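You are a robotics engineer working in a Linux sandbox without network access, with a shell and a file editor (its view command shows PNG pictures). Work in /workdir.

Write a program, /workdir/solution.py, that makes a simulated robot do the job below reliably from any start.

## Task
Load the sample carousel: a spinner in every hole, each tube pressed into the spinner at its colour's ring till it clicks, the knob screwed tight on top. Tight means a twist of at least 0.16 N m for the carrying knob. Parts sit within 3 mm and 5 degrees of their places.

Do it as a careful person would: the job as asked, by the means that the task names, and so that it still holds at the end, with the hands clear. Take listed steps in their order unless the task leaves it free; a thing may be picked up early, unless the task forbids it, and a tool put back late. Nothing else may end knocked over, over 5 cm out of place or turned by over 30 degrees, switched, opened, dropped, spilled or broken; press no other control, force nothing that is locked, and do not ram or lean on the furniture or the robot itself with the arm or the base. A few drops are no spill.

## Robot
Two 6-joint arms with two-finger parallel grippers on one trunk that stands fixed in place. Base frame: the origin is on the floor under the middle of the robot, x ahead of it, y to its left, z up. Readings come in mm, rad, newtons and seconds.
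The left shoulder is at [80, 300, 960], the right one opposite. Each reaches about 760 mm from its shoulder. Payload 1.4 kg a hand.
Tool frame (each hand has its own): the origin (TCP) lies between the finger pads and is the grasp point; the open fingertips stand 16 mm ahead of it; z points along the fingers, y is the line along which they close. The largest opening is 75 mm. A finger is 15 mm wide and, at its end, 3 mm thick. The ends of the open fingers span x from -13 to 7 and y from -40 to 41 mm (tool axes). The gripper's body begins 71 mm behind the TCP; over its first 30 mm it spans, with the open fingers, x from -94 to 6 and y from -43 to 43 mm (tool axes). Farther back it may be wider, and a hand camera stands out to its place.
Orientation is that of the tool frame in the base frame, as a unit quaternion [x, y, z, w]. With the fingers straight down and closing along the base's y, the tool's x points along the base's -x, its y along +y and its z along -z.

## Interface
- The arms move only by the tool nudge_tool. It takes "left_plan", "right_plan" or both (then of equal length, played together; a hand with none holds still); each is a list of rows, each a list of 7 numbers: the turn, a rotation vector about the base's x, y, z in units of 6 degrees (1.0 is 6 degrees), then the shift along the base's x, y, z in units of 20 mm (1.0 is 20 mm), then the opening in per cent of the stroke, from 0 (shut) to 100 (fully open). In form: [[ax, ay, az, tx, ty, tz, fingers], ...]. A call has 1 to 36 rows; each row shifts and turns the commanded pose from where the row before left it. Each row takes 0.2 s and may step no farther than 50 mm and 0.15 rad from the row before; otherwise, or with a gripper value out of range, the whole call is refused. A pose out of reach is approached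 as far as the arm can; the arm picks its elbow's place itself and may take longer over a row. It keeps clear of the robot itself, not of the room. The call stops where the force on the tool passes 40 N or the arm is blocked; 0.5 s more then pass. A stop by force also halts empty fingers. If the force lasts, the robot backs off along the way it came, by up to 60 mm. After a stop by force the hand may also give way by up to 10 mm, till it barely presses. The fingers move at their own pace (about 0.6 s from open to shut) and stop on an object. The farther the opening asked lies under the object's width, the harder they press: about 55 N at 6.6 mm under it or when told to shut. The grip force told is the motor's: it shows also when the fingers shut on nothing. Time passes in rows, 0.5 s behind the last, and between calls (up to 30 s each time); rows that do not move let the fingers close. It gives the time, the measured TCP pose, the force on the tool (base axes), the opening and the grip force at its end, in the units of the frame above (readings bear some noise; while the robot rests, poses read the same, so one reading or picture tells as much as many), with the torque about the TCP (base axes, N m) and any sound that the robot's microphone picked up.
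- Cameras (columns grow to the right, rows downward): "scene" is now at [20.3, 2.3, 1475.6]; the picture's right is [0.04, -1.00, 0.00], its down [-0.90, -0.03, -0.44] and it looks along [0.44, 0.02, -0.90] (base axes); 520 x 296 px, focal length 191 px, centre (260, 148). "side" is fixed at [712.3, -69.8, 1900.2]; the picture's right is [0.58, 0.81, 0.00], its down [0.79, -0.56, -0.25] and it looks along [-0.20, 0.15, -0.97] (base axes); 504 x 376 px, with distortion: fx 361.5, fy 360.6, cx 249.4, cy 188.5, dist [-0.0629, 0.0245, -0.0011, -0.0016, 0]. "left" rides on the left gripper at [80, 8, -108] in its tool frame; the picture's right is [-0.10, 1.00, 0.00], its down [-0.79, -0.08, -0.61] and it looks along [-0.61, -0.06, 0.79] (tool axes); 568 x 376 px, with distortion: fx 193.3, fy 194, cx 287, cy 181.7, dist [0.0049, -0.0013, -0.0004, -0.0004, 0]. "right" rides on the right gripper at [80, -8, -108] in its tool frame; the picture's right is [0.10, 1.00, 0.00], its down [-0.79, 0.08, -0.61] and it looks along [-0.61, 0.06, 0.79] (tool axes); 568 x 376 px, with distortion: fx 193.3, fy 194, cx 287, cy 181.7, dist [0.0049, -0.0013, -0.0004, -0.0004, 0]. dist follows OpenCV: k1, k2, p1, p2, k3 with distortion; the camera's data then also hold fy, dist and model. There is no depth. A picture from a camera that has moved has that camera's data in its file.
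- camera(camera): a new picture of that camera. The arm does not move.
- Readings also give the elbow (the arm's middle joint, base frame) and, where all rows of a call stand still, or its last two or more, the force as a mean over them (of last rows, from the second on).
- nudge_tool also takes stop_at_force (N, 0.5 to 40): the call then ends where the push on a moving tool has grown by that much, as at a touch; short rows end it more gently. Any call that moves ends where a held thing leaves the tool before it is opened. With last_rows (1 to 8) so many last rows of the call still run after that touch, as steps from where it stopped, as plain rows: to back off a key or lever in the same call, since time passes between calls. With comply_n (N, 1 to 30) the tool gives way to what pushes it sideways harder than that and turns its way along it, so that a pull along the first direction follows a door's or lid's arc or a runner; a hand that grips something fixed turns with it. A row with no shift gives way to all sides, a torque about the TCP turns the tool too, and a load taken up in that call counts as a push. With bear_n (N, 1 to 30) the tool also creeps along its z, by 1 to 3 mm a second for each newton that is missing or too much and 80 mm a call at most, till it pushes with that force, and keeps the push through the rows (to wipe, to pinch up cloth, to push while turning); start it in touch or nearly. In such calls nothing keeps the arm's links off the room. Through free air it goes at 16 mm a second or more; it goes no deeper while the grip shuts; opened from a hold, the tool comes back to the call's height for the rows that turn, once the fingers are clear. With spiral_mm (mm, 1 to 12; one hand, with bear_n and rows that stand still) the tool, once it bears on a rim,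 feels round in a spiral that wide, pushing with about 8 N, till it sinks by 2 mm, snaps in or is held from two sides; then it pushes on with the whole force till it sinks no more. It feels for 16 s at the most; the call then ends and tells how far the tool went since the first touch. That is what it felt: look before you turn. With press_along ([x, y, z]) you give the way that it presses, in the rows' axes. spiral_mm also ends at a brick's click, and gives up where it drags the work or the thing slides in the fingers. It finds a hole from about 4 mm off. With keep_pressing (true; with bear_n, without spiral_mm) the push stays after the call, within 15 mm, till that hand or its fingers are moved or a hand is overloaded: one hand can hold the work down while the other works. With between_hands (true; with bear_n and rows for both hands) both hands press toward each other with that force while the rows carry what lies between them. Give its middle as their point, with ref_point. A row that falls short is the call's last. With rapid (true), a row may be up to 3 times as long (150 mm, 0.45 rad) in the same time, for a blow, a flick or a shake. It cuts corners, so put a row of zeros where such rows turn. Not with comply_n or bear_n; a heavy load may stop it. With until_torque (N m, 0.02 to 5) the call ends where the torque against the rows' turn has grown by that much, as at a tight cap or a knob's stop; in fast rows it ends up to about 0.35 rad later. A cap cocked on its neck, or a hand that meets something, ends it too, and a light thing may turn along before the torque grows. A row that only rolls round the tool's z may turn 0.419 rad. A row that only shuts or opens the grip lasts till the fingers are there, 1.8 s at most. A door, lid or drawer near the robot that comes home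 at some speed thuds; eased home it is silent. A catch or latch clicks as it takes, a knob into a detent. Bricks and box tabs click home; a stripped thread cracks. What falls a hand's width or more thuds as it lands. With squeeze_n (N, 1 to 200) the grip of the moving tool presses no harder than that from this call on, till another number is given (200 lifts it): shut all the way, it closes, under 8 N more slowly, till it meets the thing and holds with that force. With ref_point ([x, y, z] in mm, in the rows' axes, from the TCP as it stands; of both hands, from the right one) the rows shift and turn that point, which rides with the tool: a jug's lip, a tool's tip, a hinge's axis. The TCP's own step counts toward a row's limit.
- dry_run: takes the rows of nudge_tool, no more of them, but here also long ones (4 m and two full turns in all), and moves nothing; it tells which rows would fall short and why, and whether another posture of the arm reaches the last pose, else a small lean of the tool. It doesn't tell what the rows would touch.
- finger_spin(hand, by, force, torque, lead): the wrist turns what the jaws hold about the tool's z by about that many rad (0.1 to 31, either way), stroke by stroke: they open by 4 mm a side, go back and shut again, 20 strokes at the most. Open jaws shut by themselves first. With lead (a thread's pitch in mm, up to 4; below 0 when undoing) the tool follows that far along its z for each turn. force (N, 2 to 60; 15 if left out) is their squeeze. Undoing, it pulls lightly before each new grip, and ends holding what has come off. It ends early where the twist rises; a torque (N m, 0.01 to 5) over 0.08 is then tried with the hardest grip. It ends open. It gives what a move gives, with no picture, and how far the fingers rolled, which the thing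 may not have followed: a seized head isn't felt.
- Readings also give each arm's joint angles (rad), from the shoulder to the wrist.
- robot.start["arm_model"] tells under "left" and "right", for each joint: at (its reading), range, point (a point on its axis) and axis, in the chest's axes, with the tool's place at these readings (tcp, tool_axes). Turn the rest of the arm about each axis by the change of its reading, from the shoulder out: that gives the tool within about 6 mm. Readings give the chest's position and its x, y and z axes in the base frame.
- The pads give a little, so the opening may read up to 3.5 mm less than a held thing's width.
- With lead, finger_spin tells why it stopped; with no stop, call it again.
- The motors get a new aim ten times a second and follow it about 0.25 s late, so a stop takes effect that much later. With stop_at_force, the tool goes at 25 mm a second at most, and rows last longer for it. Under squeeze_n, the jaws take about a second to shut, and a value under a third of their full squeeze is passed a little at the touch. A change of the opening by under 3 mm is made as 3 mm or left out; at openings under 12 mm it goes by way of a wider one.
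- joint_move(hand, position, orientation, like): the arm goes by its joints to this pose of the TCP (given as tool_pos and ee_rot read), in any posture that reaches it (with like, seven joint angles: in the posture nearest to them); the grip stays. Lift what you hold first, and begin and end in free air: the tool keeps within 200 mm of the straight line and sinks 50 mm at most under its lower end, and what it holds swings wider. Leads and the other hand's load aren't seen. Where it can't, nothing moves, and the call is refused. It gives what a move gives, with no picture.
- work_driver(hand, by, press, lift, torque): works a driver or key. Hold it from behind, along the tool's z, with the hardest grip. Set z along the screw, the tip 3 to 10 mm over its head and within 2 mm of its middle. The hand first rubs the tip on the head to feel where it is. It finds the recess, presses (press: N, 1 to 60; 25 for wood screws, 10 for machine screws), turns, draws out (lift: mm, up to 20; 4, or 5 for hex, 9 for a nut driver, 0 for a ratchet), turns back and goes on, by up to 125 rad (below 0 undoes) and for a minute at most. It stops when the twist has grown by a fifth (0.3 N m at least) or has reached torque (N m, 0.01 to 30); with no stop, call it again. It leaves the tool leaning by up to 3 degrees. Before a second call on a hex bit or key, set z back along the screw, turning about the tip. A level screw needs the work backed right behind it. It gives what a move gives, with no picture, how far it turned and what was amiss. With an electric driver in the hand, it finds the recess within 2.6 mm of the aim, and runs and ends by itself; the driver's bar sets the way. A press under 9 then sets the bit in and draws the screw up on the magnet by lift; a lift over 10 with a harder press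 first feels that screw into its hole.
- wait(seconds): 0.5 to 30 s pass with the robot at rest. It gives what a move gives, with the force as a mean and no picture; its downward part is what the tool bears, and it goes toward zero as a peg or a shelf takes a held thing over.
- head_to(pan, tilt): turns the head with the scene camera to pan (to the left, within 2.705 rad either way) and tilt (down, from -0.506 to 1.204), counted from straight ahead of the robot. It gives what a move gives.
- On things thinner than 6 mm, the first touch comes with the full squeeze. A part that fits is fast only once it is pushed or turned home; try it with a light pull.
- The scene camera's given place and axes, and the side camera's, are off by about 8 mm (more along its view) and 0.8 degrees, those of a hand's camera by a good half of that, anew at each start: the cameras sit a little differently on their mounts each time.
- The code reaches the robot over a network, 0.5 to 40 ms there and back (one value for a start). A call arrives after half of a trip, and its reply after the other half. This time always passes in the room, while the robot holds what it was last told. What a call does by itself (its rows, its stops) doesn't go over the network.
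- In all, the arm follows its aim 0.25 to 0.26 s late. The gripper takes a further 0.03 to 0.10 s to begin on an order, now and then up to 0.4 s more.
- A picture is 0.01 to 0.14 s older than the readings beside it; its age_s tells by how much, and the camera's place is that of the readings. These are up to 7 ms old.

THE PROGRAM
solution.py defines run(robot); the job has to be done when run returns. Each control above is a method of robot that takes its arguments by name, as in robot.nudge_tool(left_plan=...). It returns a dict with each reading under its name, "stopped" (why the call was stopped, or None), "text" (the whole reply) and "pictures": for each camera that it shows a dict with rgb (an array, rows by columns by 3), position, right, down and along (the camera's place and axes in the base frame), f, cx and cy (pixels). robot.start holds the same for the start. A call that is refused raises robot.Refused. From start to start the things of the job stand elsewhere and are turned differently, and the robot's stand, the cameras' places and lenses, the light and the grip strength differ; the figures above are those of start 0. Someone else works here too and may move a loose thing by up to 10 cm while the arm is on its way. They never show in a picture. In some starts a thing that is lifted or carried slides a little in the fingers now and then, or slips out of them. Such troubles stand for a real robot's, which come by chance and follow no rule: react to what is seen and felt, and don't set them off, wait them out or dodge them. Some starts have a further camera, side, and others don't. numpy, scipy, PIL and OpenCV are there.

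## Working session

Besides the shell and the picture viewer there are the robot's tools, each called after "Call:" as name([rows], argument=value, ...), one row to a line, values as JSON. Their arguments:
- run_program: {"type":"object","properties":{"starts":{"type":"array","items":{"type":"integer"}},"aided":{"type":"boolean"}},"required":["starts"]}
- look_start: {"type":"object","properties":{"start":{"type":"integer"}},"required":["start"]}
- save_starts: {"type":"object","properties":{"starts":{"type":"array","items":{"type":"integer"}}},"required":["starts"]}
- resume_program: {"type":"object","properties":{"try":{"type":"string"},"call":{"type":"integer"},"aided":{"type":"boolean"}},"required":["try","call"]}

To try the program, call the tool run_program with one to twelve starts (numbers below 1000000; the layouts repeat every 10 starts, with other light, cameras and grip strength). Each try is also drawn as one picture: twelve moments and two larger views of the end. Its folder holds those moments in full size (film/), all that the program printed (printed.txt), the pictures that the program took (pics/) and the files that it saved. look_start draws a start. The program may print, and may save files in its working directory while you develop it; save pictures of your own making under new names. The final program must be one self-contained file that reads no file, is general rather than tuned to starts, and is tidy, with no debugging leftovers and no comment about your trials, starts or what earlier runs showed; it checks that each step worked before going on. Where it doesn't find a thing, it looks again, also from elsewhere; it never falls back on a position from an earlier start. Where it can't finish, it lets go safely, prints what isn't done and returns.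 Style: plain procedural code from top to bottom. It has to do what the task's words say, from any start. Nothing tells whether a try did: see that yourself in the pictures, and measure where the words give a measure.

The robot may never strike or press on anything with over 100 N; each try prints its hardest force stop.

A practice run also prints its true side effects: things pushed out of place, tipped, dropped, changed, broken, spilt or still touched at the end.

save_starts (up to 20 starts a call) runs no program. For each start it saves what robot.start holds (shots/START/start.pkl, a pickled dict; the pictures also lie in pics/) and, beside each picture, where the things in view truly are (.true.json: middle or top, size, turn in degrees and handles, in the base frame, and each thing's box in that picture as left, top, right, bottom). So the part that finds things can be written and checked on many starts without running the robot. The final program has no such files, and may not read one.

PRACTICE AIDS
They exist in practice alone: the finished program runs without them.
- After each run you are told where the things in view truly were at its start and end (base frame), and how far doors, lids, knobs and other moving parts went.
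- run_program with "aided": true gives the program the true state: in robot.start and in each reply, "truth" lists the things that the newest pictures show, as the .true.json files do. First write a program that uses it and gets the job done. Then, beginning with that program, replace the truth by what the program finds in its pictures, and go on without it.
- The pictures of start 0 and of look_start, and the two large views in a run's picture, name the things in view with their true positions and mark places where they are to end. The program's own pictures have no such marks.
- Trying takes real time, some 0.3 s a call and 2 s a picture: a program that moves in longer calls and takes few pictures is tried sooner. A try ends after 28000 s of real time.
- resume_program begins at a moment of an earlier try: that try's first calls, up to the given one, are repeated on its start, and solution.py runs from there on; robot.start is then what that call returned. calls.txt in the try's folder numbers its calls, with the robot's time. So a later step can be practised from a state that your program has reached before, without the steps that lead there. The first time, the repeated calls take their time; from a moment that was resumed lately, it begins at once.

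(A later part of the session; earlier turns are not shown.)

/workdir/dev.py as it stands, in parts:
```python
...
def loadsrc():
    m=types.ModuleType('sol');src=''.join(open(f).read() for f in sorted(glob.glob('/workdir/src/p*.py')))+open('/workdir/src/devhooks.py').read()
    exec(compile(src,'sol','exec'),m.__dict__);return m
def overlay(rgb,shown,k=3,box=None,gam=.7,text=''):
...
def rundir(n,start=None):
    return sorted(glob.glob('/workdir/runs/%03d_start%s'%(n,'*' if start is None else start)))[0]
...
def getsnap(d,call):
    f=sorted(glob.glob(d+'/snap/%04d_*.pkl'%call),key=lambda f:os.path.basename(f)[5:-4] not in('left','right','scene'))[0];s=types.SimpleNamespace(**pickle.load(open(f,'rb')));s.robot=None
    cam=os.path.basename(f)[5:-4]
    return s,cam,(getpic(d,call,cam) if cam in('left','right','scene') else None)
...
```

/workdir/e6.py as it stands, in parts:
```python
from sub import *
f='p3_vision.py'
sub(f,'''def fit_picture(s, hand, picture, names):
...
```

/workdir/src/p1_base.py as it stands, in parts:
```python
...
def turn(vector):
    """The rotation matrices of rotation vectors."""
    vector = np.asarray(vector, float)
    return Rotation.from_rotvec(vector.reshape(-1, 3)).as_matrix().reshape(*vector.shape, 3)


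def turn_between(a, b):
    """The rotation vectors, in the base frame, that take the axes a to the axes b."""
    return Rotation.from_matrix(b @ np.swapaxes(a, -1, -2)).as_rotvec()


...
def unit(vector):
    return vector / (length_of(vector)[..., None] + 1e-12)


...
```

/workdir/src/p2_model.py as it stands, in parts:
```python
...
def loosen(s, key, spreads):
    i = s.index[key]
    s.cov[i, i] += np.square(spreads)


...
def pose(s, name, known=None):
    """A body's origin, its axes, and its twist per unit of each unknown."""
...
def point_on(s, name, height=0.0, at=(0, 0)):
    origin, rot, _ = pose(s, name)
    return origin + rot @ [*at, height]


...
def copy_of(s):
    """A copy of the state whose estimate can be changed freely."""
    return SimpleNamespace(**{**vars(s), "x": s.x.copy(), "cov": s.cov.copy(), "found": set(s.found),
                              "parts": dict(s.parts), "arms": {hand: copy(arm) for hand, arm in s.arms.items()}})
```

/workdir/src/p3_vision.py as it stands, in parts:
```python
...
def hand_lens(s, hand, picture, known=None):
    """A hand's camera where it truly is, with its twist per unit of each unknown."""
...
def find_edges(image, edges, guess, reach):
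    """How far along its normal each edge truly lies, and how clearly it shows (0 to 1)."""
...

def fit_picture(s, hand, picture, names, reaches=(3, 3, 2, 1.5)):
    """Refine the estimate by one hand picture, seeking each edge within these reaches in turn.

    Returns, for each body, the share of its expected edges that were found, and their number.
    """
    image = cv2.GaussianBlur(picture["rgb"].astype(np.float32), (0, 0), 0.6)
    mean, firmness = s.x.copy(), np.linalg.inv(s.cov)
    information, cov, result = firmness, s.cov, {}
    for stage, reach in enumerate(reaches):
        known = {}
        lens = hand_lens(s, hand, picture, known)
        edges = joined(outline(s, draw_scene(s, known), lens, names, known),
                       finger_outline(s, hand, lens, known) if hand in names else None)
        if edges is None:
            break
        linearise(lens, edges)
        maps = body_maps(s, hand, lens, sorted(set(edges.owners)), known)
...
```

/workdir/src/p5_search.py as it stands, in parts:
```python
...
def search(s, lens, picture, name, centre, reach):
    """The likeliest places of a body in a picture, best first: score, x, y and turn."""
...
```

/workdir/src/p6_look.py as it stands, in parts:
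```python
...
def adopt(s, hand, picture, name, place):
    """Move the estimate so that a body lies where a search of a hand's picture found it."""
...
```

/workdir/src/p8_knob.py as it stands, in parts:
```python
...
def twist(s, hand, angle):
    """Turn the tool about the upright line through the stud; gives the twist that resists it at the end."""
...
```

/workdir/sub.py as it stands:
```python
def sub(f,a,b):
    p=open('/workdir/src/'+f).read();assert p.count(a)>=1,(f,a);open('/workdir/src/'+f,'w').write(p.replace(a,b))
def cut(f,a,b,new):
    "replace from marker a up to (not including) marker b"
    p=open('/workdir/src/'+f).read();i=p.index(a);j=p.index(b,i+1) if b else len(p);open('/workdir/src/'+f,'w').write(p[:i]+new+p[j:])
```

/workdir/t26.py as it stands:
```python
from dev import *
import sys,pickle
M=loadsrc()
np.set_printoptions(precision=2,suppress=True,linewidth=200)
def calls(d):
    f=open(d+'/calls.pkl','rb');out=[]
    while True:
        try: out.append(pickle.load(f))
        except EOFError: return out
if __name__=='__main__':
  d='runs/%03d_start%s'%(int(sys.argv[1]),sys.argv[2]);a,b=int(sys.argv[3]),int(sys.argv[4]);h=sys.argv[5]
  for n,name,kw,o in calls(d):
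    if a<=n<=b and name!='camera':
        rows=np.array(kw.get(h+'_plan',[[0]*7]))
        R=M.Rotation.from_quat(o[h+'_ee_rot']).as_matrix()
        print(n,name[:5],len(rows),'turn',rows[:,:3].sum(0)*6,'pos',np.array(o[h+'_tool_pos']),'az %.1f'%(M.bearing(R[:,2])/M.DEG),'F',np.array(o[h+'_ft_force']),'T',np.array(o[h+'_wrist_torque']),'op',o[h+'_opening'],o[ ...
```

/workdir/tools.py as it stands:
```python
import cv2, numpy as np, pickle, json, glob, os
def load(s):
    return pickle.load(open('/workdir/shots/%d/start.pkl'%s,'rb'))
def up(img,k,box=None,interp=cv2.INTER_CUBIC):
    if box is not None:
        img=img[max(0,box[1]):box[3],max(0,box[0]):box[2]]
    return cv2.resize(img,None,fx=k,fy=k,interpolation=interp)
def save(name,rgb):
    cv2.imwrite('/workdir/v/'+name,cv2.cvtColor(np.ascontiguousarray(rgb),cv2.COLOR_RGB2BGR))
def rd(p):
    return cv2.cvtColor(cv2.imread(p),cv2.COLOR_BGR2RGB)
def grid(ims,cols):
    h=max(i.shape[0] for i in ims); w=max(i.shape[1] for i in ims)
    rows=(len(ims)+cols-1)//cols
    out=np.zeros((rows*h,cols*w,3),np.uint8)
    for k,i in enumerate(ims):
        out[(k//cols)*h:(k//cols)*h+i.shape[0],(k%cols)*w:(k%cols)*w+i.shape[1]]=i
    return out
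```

```bash
cd /workdir; cat > t31.py <<'E'
from dev import *
M=loadsrc()
for c in (14,16):
    s,cam,pic=getsnap(rundir(22,37),c)
    for place in M.search(s,M.hand_lens(s,cam,pic),pic,'tube rack',M.point_on(s,'tube rack'),90)[:1]:
        t=M.copy_of(s);M.adopt(t,cam,pic,'tube rack',place)
        u=M.copy_of(t); r=M.fit_picture(u,cam,pic,['tube rack'],(10,8,5,3,2,1.5))
        e,rest,m=u.shown
        img=cv2.GaussianBlur(pic["rgb"].astype(np.float32),(0,0),0.6)
        for reach in (1.5,4):
            off,clear=M.find_edges(img,e,np.zeros(len(rest)),reach)
            print(reach,' '.join('%.1f/%.1f'%(a,b) for a,b in zip(off[::3],clear[::3])))
        print(e.pixels[::3].round().astype(int).tolist())
E
python t31.py; grep -h "recognise" runs/022_*/log.txt | grep "tube rack" | sed 's/.*\[ *\([0-9.]*\) .*share/\1/' | tr '\n' ';'
```

```text
1.5 -1.5/0.0 -1.5/0.2 -1.5/0.2 -0.2/0.2 0.7/0.3 1.5/0.2 1.5/0.8 0.8/0.9 0.1/1.0 -0.7/1.0 0.0/0.5 0.3/1.0 -0.0/1.0 -0.4/1.0 -1.0/1.0 0.0/0.8 -0.1/0.8 -0.0/0.9 -0.0/0.9 -0.1/1.0 1.0/1.0 -0.4/1.0 -0.3/1.0 -0.4/0.8 1.0/0.7 1.5/0.0 1.5/0.0 1.5/0.5 1.5/0.4 1.0/0.6 1.0/0.6 0.5/0.7 0.4/0.9 0.1/1.0 -0.0/0.9
4 -2.0/0.0 -2.0/0.2 -2.0/0.3 -0.2/0.2 0.7/0.3 1.8/0.2 1.5/0.8 0.8/0.9 0.1/1.0 -0.7/1.0 0.0/0.5 0.3/1.0 -0.0/1.0 -0.4/1.0 -1.0/1.0 0.0/0.8 -0.1/0.8 -0.0/0.9 -0.0/0.9 -0.1/1.0 1.9/1.0 -0.3/1.0 -0.3/1.0 -0.4/0.8 1.5/0.7 2.1/0.5 1.9/0.6 1.6/0.5 1.5/0.4 1.1/0.6 1.0/0.6 0.5/0.7 0.4/0.9 0.1/1.0 -0.0/0.9
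[[224, 30], [221, 38], [217, 47], [362, 11], [364, 19], [367, 27], [238, 104], [233, 93], [228, 80], [222, 66], [355, 96], [357, 85], [360, 72], [363, 57], [366, 40], [246, 108], [258, 107], [269, 106], [281, 105], [293, 104], [305, 103], [318, 102], [331, 101], [344, 99], [218, 52], [231, 50], [244, 48], [258, 46], [271, 45], [285, 43], [300, 41], [314, 39], [329, 36], [345, 34], [360, 32]]
1.5 1.5/0.0 1.5/0.0 1.3/0.3 0.7/0.3 -0.1/0.2 -0.7/0.2 -1.2/0.3 1.5/0.0 0.4/0.9 -0.1/1.0 -0.5/0.6 -0.1/1.0 -0.2/1.0 -0.0/0.9 -0.1/0.9 0.1/0.8 -0.2/0.7 -1.1/0.8 -0.4/0.6 -1.3/1.0 1.5/0.0 1.5/1.0 1.5/1.0 -0.2/1.0 0.2/1.0 0.3/1.0 0.5/1.0 1.5/0.0 -1.5/-0.0 1.5/0.0 0.9/-0.0 0.7/0.3 -0.5/-0.0 -1.0/1.0 -0.6/1.0 -0.3/1.0 0.4/1.0
4 3.7/0.0 2.6/0.2 1.3/0.3 0.7/0.3 -0.1/0.2 -0.7/0.2 -1.2/0.3 2.3/1.0 0.3/0.9 -0.1/1.0 -0.4/0.6 -0.1/1.0 -0.2/1.0 -0.0/0.9 -0.1/0.9 0.1/0.8 -0.2/0.7 -1.1/0.8 -0.4/0.6 -1.3/1.0 3.5/0.9 2.1/1.0 2.0/1.0 -0.2/1.0 0.2/1.0 0.4/1.0 0.5/1.0 3.0/1.0 4.0/0.0 3.4/0.4 -4.0/-0.0 0.7/0.3 -4.0/0.0 -1.0/1.0 -0.6/1.0 -0.3/1.0 0.4/1.0
[[295, 33], [296, 37], [297, 43], [298, 48], [225, 38], [223, 43], [220, 49], [290, 162], [278, 163], [266, 163], [254, 163], [292, 49], [278, 50], [264, 50], [250, 51], [235, 51], [221, 52], [296, 156], [296, 149], [296, 140], [296, 131], [297, 122], [297, 111], [297, 99], [298, 85], [298, 70], [298, 52], [247, 158], [245, 150], [243, 142], [241, 134], [238, 124], [235, 113], [232, 101], [228, 87], [224, 72], [220, 55]]
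0.63 0.85 of 109;0.65 0.84 of 107;0.74 0.86 of 106;0.61 0.90 of 106;0.15 0.06 of 109;0.78 0.63 of 259;0.58 0.44 of 300;0.62 0.51 of 287;0.6 0.66 of 108;0.55 0.76 of 106;0.56 0.86 of 101;0.62 0.76 of 105;0.62 0.84 of 106;0.51 0.75 of 100;0.57 0.92 of 107;0.56 0.90 of 108;0.16 0.15 of 198;0.16 0.11 of 217;0.12 0.06 of 235;0.59 0.51 of 357;0.61 0.57 of 339;0.38 0.11 of 258;0.64 0.83 of 169;0.56 0.85 of 110;0.68 0.95 of 112;0.65 0.31 of 110;0.36 0.25 of 99;0.53 0.37 of 108;0.57 0.77 of 102;0.2 0.24 of 74;0.13 0.00 of 0;0.13 0.14 of 96;0.17 0.07 of 28;0.17 0.21 of 63;0.11 0.24 of 90;0.18 0.00 of 0;0.16 0.23 of 84;0.15 0.13 of 78;0.27 0.36 of 72;0.25 0.07 of 28;0.37 0.38 of 64;0.18 0.09 of 33;0.12 0.10 of 84;0.37 0.26 of 95;0.17 0.17 of 23;0.55 0.68 of 109;0.52 0.83 of 108;0.51 0.83 of 95;0.53 0.80 of 101;0.73 0.48 of 107;0.66 0.68 of 102;0.48 0.82 of 106;0.56 0.74 of 111;0.65 0.90 of 110;
```

```bash
cd /workdir; cat > t31.py <<'E'
from dev import *
M=loadsrc()
for c in (12,14,16):
  for sp in (0,1,2):
    s,cam,pic=getsnap(rundir(22,37),c)
    if sp: M.loosen(s,'tube rack',[5,5,0.02]);M.loosen(s,'bench',[4])
    if sp==2: M.loosen(s,(cam,'zero'),np.full(6,.5*M.DEG))
    place=M.search(s,M.hand_lens(s,cam,pic),pic,'tube rack',M.point_on(s,'tube rack'),90)[0]
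    t=M.copy_of(s);M.adopt(t,cam,pic,'tube rack',place)
    for rs in ((3,3,2,1.5),(10,8,5,3,2,1.5)):
        u=M.copy_of(t); r=M.fit_picture(u,cam,pic,['tube rack'],rs)
        print(c,sp,len(rs),'%.2f'%r['tube rack'][0],u.x[u.index['tube rack']],u.x[u.index['bench']],u.x[u.index[cam,'zero']]/M.DEG,u.x[u.index[cam,'mount turn']]/M.DEG,u.x[u.index[cam,'zoom']]*100)
E
python t31.py
```

```text
12 0 4 0.44 [ 458.32 -271.61    2.19] [743.83] [-0.05 -0.1  -0.73 -2.8   0.62 -0.91] [0.31 0.18 0.36] [-0.24]
12 0 6 0.61 [ 479.09 -265.14    2.12] [748.36] [-0.56 -0.99 -1.01 -3.1   0.09  2.03] [0.25 0.15 0.38] [-0.24]
12 1 4 0.44 [ 456.68 -272.09    2.19] [743.81] [-0.06 -0.16 -0.73 -2.68  0.65 -0.98] [0.31 0.18 0.36] [-0.25]
12 1 6 0.59 [ 478.27 -265.2     2.12] [749.3] [-0.58 -1.01 -1.03 -3.08  0.08  2.01] [0.25 0.15 0.38] [-0.25]
12 2 4 0.44 [ 457.22 -272.32    2.19] [744.49] [-0.06 -0.12 -0.79 -2.78  0.67 -0.99] [0.32 0.18 0.36] [-0.26]
12 2 6 0.63 [ 478.67 -265.75    2.12] [750.47] [-0.67 -1.12 -1.1  -3.11  0.06  1.98] [0.26 0.16 0.38] [-0.26]
14 0 4 0.31 [ 458.07 -265.      2.11] [735.64] [-0.25  0.75 -0.2  -0.34 -0.96  0.93] [0.49 0.18 0.43] [-0.69]
14 0 6 0.33 [ 465.23 -260.61    2.1 ] [734.19] [-0.13  0.08 -0.55 -0.03 -0.68  0.86] [0.45 0.18 0.43] [-1.07]
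14 1 4 0.15 [ 463.89 -264.76    2.09] [739.85] [ 0.08  0.38 -0.3  -0.86 -0.66  0.19] [0.47 0.18 0.42] [-0.71]
14 1 6 0.33 [ 463.86 -259.38    2.09] [733.92] [-0.11  0.05 -0.5   0.05 -0.81  0.95] [0.45 0.18 0.43] [-1.06]
14 2 4 0.14 [ 463.8  -264.39    2.09] [739.15] [ 0.11  0.5  -0.35 -0.84 -0.7   0.22] [0.47 0.18 0.43] [-0.71]
14 2 6 0.32 [ 464.98 -258.78    2.09] [735.03] [-0.13  0.   -0.64  0.06 -0.92  1.02] [0.45 0.18 0.43] [-1.07]
16 0 4 0.37 [ 484.47 -266.39    2.24] [742.99] [-0.21 -0.22 -0.4  -1.21  0.73  1.43] [0.48 0.16 0.43] [-0.36]
16 0 6 0.52 [ 486.04 -269.34    2.2 ] [745.58] [ 0.15 -0.2  -0.45 -1.6   1.5   1.24] [0.45 0.16 0.42] [-0.42]
16 1 4 0.39 [ 484.28 -266.32    2.24] [743.34] [-0.19 -0.24 -0.4  -1.2   0.76  1.42] [0.48 0.16 0.43] [-0.36]
16 1 6 0.53 [ 486.18 -269.11    2.2 ] [746.07] [ 0.16 -0.25 -0.46 -1.6   1.47  1.26] [0.45 0.16 0.42] [-0.42]
16 2 4 0.40 [ 484.73 -266.62    2.24] [743.45] [-0.22 -0.24 -0.44 -1.22  0.8   1.44] [0.48 0.15 0.43] [-0.36]
16 2 6 0.53 [ 486.64 -268.83    2.2 ] [746.19] [ 0.19 -0.24 -0.51 -1.65  1.49  1.27] [0.46 0.16 0.42] [-0.42]
```

```bash
cd /workdir; cat > t31.py <<'E'
from dev import *
M=loadsrc()
for c in (14,16,18):
  for sp in (0,1,2,3):
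    s,cam,pic=getsnap(rundir(22,37),c)
    if sp==1: M.loosen(s,(cam,'zoom'),[.03])
    if sp==2: M.loosen(s,(cam,'zero'),np.full(6,4*M.DEG))
    if sp==3: M.loosen(s,'bench',[30])
    place=M.search(s,M.hand_lens(s,cam,pic),pic,'tube rack',M.point_on(s,'tube rack'),90)[0]
    t=M.copy_of(s);M.adopt(t,cam,pic,'tube rack',place)
    for rs in ((10,8,5,3,2,1.5),):
        u=M.copy_of(t); r=M.fit_picture(u,cam,pic,['tube rack'],rs)
        print(c,sp,len(rs),'%.2f'%r['tube rack'][0],u.x[u.index['tube rack']],u.x[u.index['bench']],u.x[u.index[cam,'zero']]/M.DEG,u.x[u.index[cam,'mount turn']]/M.DEG,u.x[u.index[cam,'zoom']]*100)
E
python t31.py; ls shots | tr '\n' ' '; python - <<'E'
import json,glob
for k in (0,7,17):
  for f in glob.glob('/workdir/shots/%d/pics/*scene*.true.json'%k)[:1]:
    d=json.load(open(f)); d=d if isinstance(d,list) else d.get('things',d)
    print(k,[{a:b for a,b in t.items() if a!='box'} for t in d if 'rack' in t['name']])
E
```

```text
14 0 6 0.33 [ 465.23 -260.61    2.1 ] [734.19] [-0.13  0.08 -0.55 -0.03 -0.68  0.86] [0.45 0.18 0.43] [-1.07]
14 1 6 0.43 [ 475.58 -256.87    2.11] [748.96] [-0.29 -0.58 -0.96 -2.07 -1.9   1.33] [0.42 0.16 0.43] [-6.12]
14 2 6 0.62 [ 472.22 -262.68    2.16] [770.29] [-0.27 -2.03 -7.79  6.98 -0.62 -0.39] [0.46 0.15 0.43] [-0.92]
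14 3 6 0.31 [ 464.07 -261.      2.1 ] [728.12] [-0.09  0.45 -0.28 -0.28 -0.58  0.69] [0.45 0.18 0.43] [-1.]
16 0 6 0.52 [ 486.04 -269.34    2.2 ] [745.58] [ 0.15 -0.2  -0.45 -1.6   1.5   1.24] [0.45 0.16 0.42] [-0.42]
16 1 6 0.52 [ 486.73 -269.64    2.2 ] [745.29] [ 0.18 -0.24 -0.46 -1.61  1.43  1.25] [0.45 0.16 0.42] [0.26]
16 2 6 0.50 [ 493.96 -264.5     2.16] [743.14] [ 0.56  0.4  -0.58 -3.15  1.71  2.96] [0.48 0.16 0.43] [-0.43]
16 3 6 0.53 [ 486.62 -268.97    2.2 ] [749.75] [ 0.14 -0.47 -0.58 -1.46  1.46  1.15] [0.45 0.16 0.42] [-0.43]
18 0 6 0.78 [ 485.54 -261.55    2.18] [744.13] [-0.34 -0.55 -0.73 -1.93 -0.64 -1.04] [0.46 0.14 0.43] [-0.42]
18 1 6 0.79 [ 485.58 -261.57    2.18] [744.18] [-0.34 -0.55 -0.73 -1.94 -0.64 -1.03] [0.46 0.14 0.43] [-0.45]
18 2 6 0.79 [ 489.33 -266.73    2.16] [743.52] [-1.39 -0.43 -0.7  -2.66 -1.06 -0.7 ] [0.48 0.16 0.43] [-0.45]
18 3 6 0.77 [ 485.28 -261.25    2.18] [746.66] [-0.35 -0.7  -0.81 -1.76 -0.69 -0.86] [0.46 0.14 0.43] [-0.43]
0 1 10 11 12 13 14 15 16 17 18 19 2 3 4 6 7 8 9 0 []
7 []
17 []
```

```bash
cd /workdir; cat > t31.py <<'E'
from dev import *
M=loadsrc()
ims=[]
for c in (14,16):
    s,cam,pic=getsnap(rundir(22,37),c)
    print({k:pic[k] for k in pic if k not in('rgb','position','right','down','along')}, s.arms[cam].q/M.DEG)
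    M.loosen(s,(cam,'zero'),np.full(6,6*M.DEG));M.loosen(s,(cam,'base'),np.full(3,40))
    place=M.search(s,M.hand_lens(s,cam,pic),pic,'tube rack',M.point_on(s,'tube rack'),90)[0]
    t=M.copy_of(s);M.adopt(t,cam,pic,'tube rack',place)
    u=M.copy_of(t); r=M.fit_picture(u,cam,pic,['tube rack'],(6,6,5,5,4,4,3,3,3,2,1.5))
    l0=M.hand_lens(s,cam,pic);l1=M.hand_lens(u,cam,pic)
    o0,r0,_=M.pose(s,'tube rack');o1,r1,_=M.pose(u,'tube rack')
    print(r,'cam in rack frame',(l0.at-o0)@r0,(l1.at-o1)@r1,'turn',M.turn_between(r0.T@l0.axes,r1.T@l1.axes)/M.DEG)
    ims.append(overlay(pic['rgb'],u.shown,k=4,box=(190,220,370,376),gam=1))
save('t31.png',np.hstack(ims))
E
python t31.py; python t26.py 22 37 11 18 right | cut -c1-220
```

```text
{'f': 193.3, 'cx': 287.0, 'cy': 181.7, 'fy': 194.0, 'dist': [0.0049, -0.0013, -0.0004, -0.0004, 0], 'model': 'radial', 'age_s': 0.044} [  1.32  10.03  92.99  56.32  83.08 -17.48]
{np.str_('tube rack'): (np.float64(0.4528301886792453), 106)} cam in rack frame [ 41.73 180.01 319.31] [  6.96 125.99 347.06] turn [ 5.9  -2.06  1.65]
{'f': 193.3, 'cx': 287.0, 'cy': 181.7, 'fy': 194.0, 'dist': [0.0049, -0.0013, -0.0004, -0.0004, 0], 'model': 'radial', 'age_s': 0.053} [ 14.21  30.19  67.09  78.78 102.67  73.68]
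{np.str_('tube rack'): (np.float64(0.5137614678899083), 109)} cam in rack frame [185.31  -9.6  323.45] [183.19 -13.38 315.42] turn [-4.94  2.69 -3.15]
13 nudge 19 turn [-3.7  13.84 20.3 ] pos [ 423.2 -284.4  983.2] az 20.5 F [ 0.2 -0.6  0. ] T [ 0.    0.03 -0.01] op 75.0 0.1 
15 nudge 17 turn [ -2.53  11.05 -80.06] pos [ 453.9 -195.7  970.7] az -59.0 F [-2.5  0.  -1.7] T [ 0.   -0.02  0.01] op 75.0 0.1 
17 nudge 29 turn [ 21.73 -12.84 128.07] pos [ 457.4 -328.3  983. ] az 72.4 F [ 0.7  1.  -0.7] T [ 0.    0.02 -0.02] op 75.0 0.1 
```

View /workdir/v/t31.png

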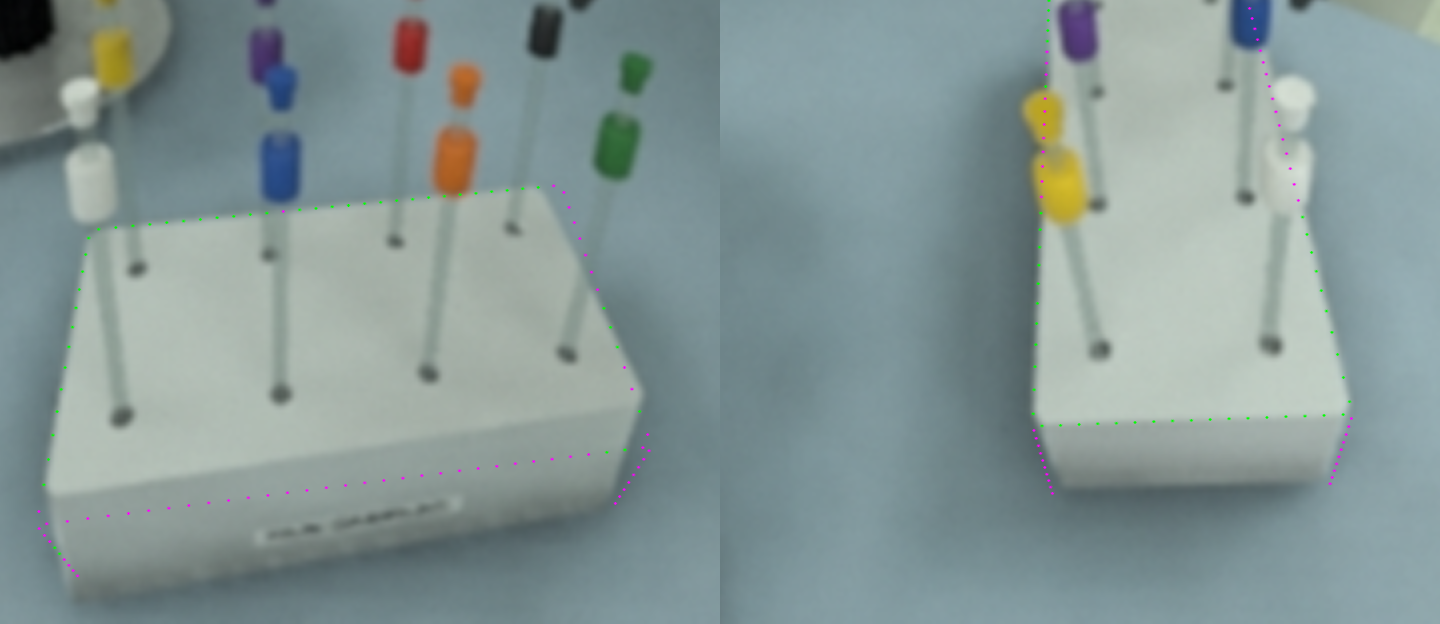

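```bash
cd /workdir; cat > t32.py <<'E'
from dev import *
M=loadsrc()
s,cam,pic=getsnap(rundir(22,37),14)
H=np.array([(136,268),(268,255),(395,241),(513,229),(121,417),(281,394),(429,373),(567,354)],float)
C=np.array([(88,231),(541,187),(643,397),(47,495)],float)
W=np.array([(x,y) for y in (26.5,-26.5) for x in (-75,-25,25,75)],float)
h,_=cv2.findHomography(H,W);print(cv2.perspectiveTransform(C[None],h)[0],cv2.perspectiveTransform(H[None],h)[0]-W)
f=lambda p:np.array([567,375])-(np.array([190,220])+(p+.5)/4-.5)
K=np.array([[193.3,0,287],[0,194,181.7],[0,0,1]])
Wc=np.array([(-95,46),(95,46),(95,-46),(-95,-46)],float)
ok,r,t=cv2.solvePnP(np.c_[np.vstack([W,Wc]),np.zeros(12)],f(np.vstack([H,C])),K,np.array(pic['dist'],float),flags=cv2.SOLVEPNP_IPPE)
R=cv2.Rodrigues(r)[0];print('cam in rack top frame',-R.T@t.ravel(),'up in cam',R[:,2])
print(cv2.projectPoints(np.c_[np.vstack([W,Wc]),np.zeros(12)],r,t,K,np.array(pic['dist'],float))[0][:,0]-f(np.vstack([H,C])))
l0=M.hand_lens(s,cam,pic);print('up by model',l0.axes[2], 'height',l0.at[2]-800)
E
python t32.py; grep -n "def overlay" -A12 dev.py
```

```text
[[-94.53  45.86]
 [ 95.59  46.22]
 [ 94.41 -43.81]
 [-93.61 -45.45]] [[ 0.22  0.22]
 [-0.42 -0.19]
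 [ 0.17  0.09]
 [ 0.02 -0.13]
 [-0.03 -0.18]
 [ 0.04  0.02]
 [-0.    0.13]
 [-0.01  0.04]]
cam in rack top frame [ -42.54 -182.86  259.42] up in cam [-0.06  0.9  -0.44]
[[-0.08 -0.33]
 [-0.39  0.08]
 [ 0.05 -0.  ]
 [ 0.05  0.19]
 [-0.48  0.41]
 [-0.04  0.33]
 [ 0.19  0.32]
 [ 0.4   0.41]
 [ 0.08 -0.25]
 [ 0.16 -0.  ]
 [-0.52 -0.96]
 [ 0.6  -0.19]]
up by model [-0.03  0.86 -0.52] height 259.30910304072063
7:def overlay(rgb,shown,k=3,box=None,gam=.7,text=''):
8-    im=up((255*(rgb/255.)**gam).astype('u1'),k).copy()
9-    if shown is not None:
10-        e,rest,ok=shown
11-        for u,o in zip(e.pixels,ok):
12-            cv2.circle(im,tuple(np.round((u*k+(k-1)/2)*16).astype(int)),12,(0,255,0) if o else (255,0,255),-1,cv2.LINE_AA,4)
13-    im=im[::-1,::-1]
14-    if box is not None: im=im[max(0,box[1])*k:box[3]*k,max(0,box[0])*k:box[2]*k]
15-    im=np.ascontiguousarray(im);cv2.putText(im,text,(5,20),0,0.6,(255,255,0),2)
16-    return im
17-def wire(M,s,hand,pic,names,k=8,centre=None,half=(40,40),gam=.6,text=''):
18-    """zoomed crop with the model's edges as dots"""
19-    known={};lens=M.hand_lens(s,hand,pic,known)
```

```bash
cd /workdir; python - <<'E'
from sub import *
sub('p3_vision.py','''def fit_picture(s, hand, picture, names, reaches=(3, 3, 2, 1.5)):
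    """Refine the estimate by one hand picture, seeking each edge within these reaches in turn.
''','''def fit_picture(s, hand, picture, names, reaches=(3, 3, 2, 1.5), offset=0):
    """Refine the estimate by one hand picture, from an offset on, seeking edges within each reach in turn.
''')
sub('p3_vision.py','''    information, cov, result = firmness, s.cov, {}
''','''    information, cov, result, s.x = firmness, s.cov, {}, s.x + offset
''')
E
cat > t31.py <<'E'
from dev import *
M=loadsrc()
for st,c in ((37,14),(37,16),(37,18),(31,14),(36,14),(46,14),(41,14),(38,14)):
    s,cam,pic=getsnap(rundir(22,st),c)
    if pic is None: continue
    place=M.search(s,M.hand_lens(s,cam,pic),pic,'tube rack',M.point_on(s,'tube rack'),90)[0]
    t=M.copy_of(s);M.adopt(t,cam,pic,'tube rack',place)
    l=M.hand_lens(t,cam,pic);g=M.unit(np.cross(l.axes[:,2],M.UP))@l.twist[:3];d=t.cov@g/(g@t.cov@g)
    out=[]
    for rs in ((3,3,2,1.5),(6,4,3,2,1.5)):
      for a in (0,-3,3,-6,6):
        u=M.copy_of(t); r=M.fit_picture(u,cam,pic,['tube rack'],rs,d*a*M.DEG)
        out.append('%.2f(%.1f)'%(r['tube rack'][0],g@u.x/M.DEG))
    print(st,c,'sd %.1f'%(np.sqrt(g@t.cov@g)/M.DEG),'at %.1f'%(g@t.x/M.DEG),*out)
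E
python t31.py
```

```text
37 14 sd 1.3 at 1.5 0.31(-0.4) 0.30(-0.4) 0.16(1.5) 0.37(-1.8) 0.15(1.4) 0.19(-0.7) 0.36(-1.8) 0.23(4.0) 0.35(-1.8) 0.24(4.0)
37 16 sd 1.2 at 0.4 0.37(0.9) 0.35(0.8) 0.42(1.3) 0.32(0.5) 0.41(1.4) 0.42(1.5) 0.43(1.5) 0.41(1.5) 0.42(1.5) 0.39(1.5)
37 18 sd 1.2 at -0.4 0.77(0.7) 0.78(0.6) 0.78(0.7) 0.79(0.6) 0.78(0.7) 0.78(0.6) 0.77(0.6) 0.77(0.6) 0.77(0.7) 0.79(0.6)
31 14 sd 1.2 at 0.5 0.86(1.0) 0.88(1.0) 0.88(1.0) 0.88(1.0) 0.86(1.0) 0.85(1.0) 0.87(1.0) 0.85(1.0) 0.88(1.0) 0.85(1.0)
36 14 sd 1.2 at -1.0 0.85(-3.4) 0.85(-3.4) 0.64(-1.7) 0.85(-3.4) 0.58(-0.8) 0.85(-3.4) 0.86(-3.4) 0.85(-3.4) 0.86(-3.4) 0.75(-3.1)
46 14 sd 1.2 at -0.2 0.74(-2.5) 0.79(-2.7) 0.55(-0.1) 0.79(-2.7) 0.55(-0.1) 0.77(-2.7) 0.79(-2.7) 0.77(-2.7) 0.78(-2.7) 0.78(-2.7)
41 14 sd 1.2 at 0.1 0.48(-0.0) 0.48(-0.0) 0.86(1.5) 0.46(-1.1) 0.87(1.5) 0.87(1.5) 0.87(1.5) 0.86(1.5) 0.85(1.5) 0.87(1.5)
38 14 sd 1.3 at 2.3 0.68(3.3) 0.83(1.0) 0.83(1.0) 0.83(1.0) 0.83(1.0) 0.83(1.0) 0.83(1.0) 0.83(1.0) 0.83(1.0) 0.83(1.0)
```

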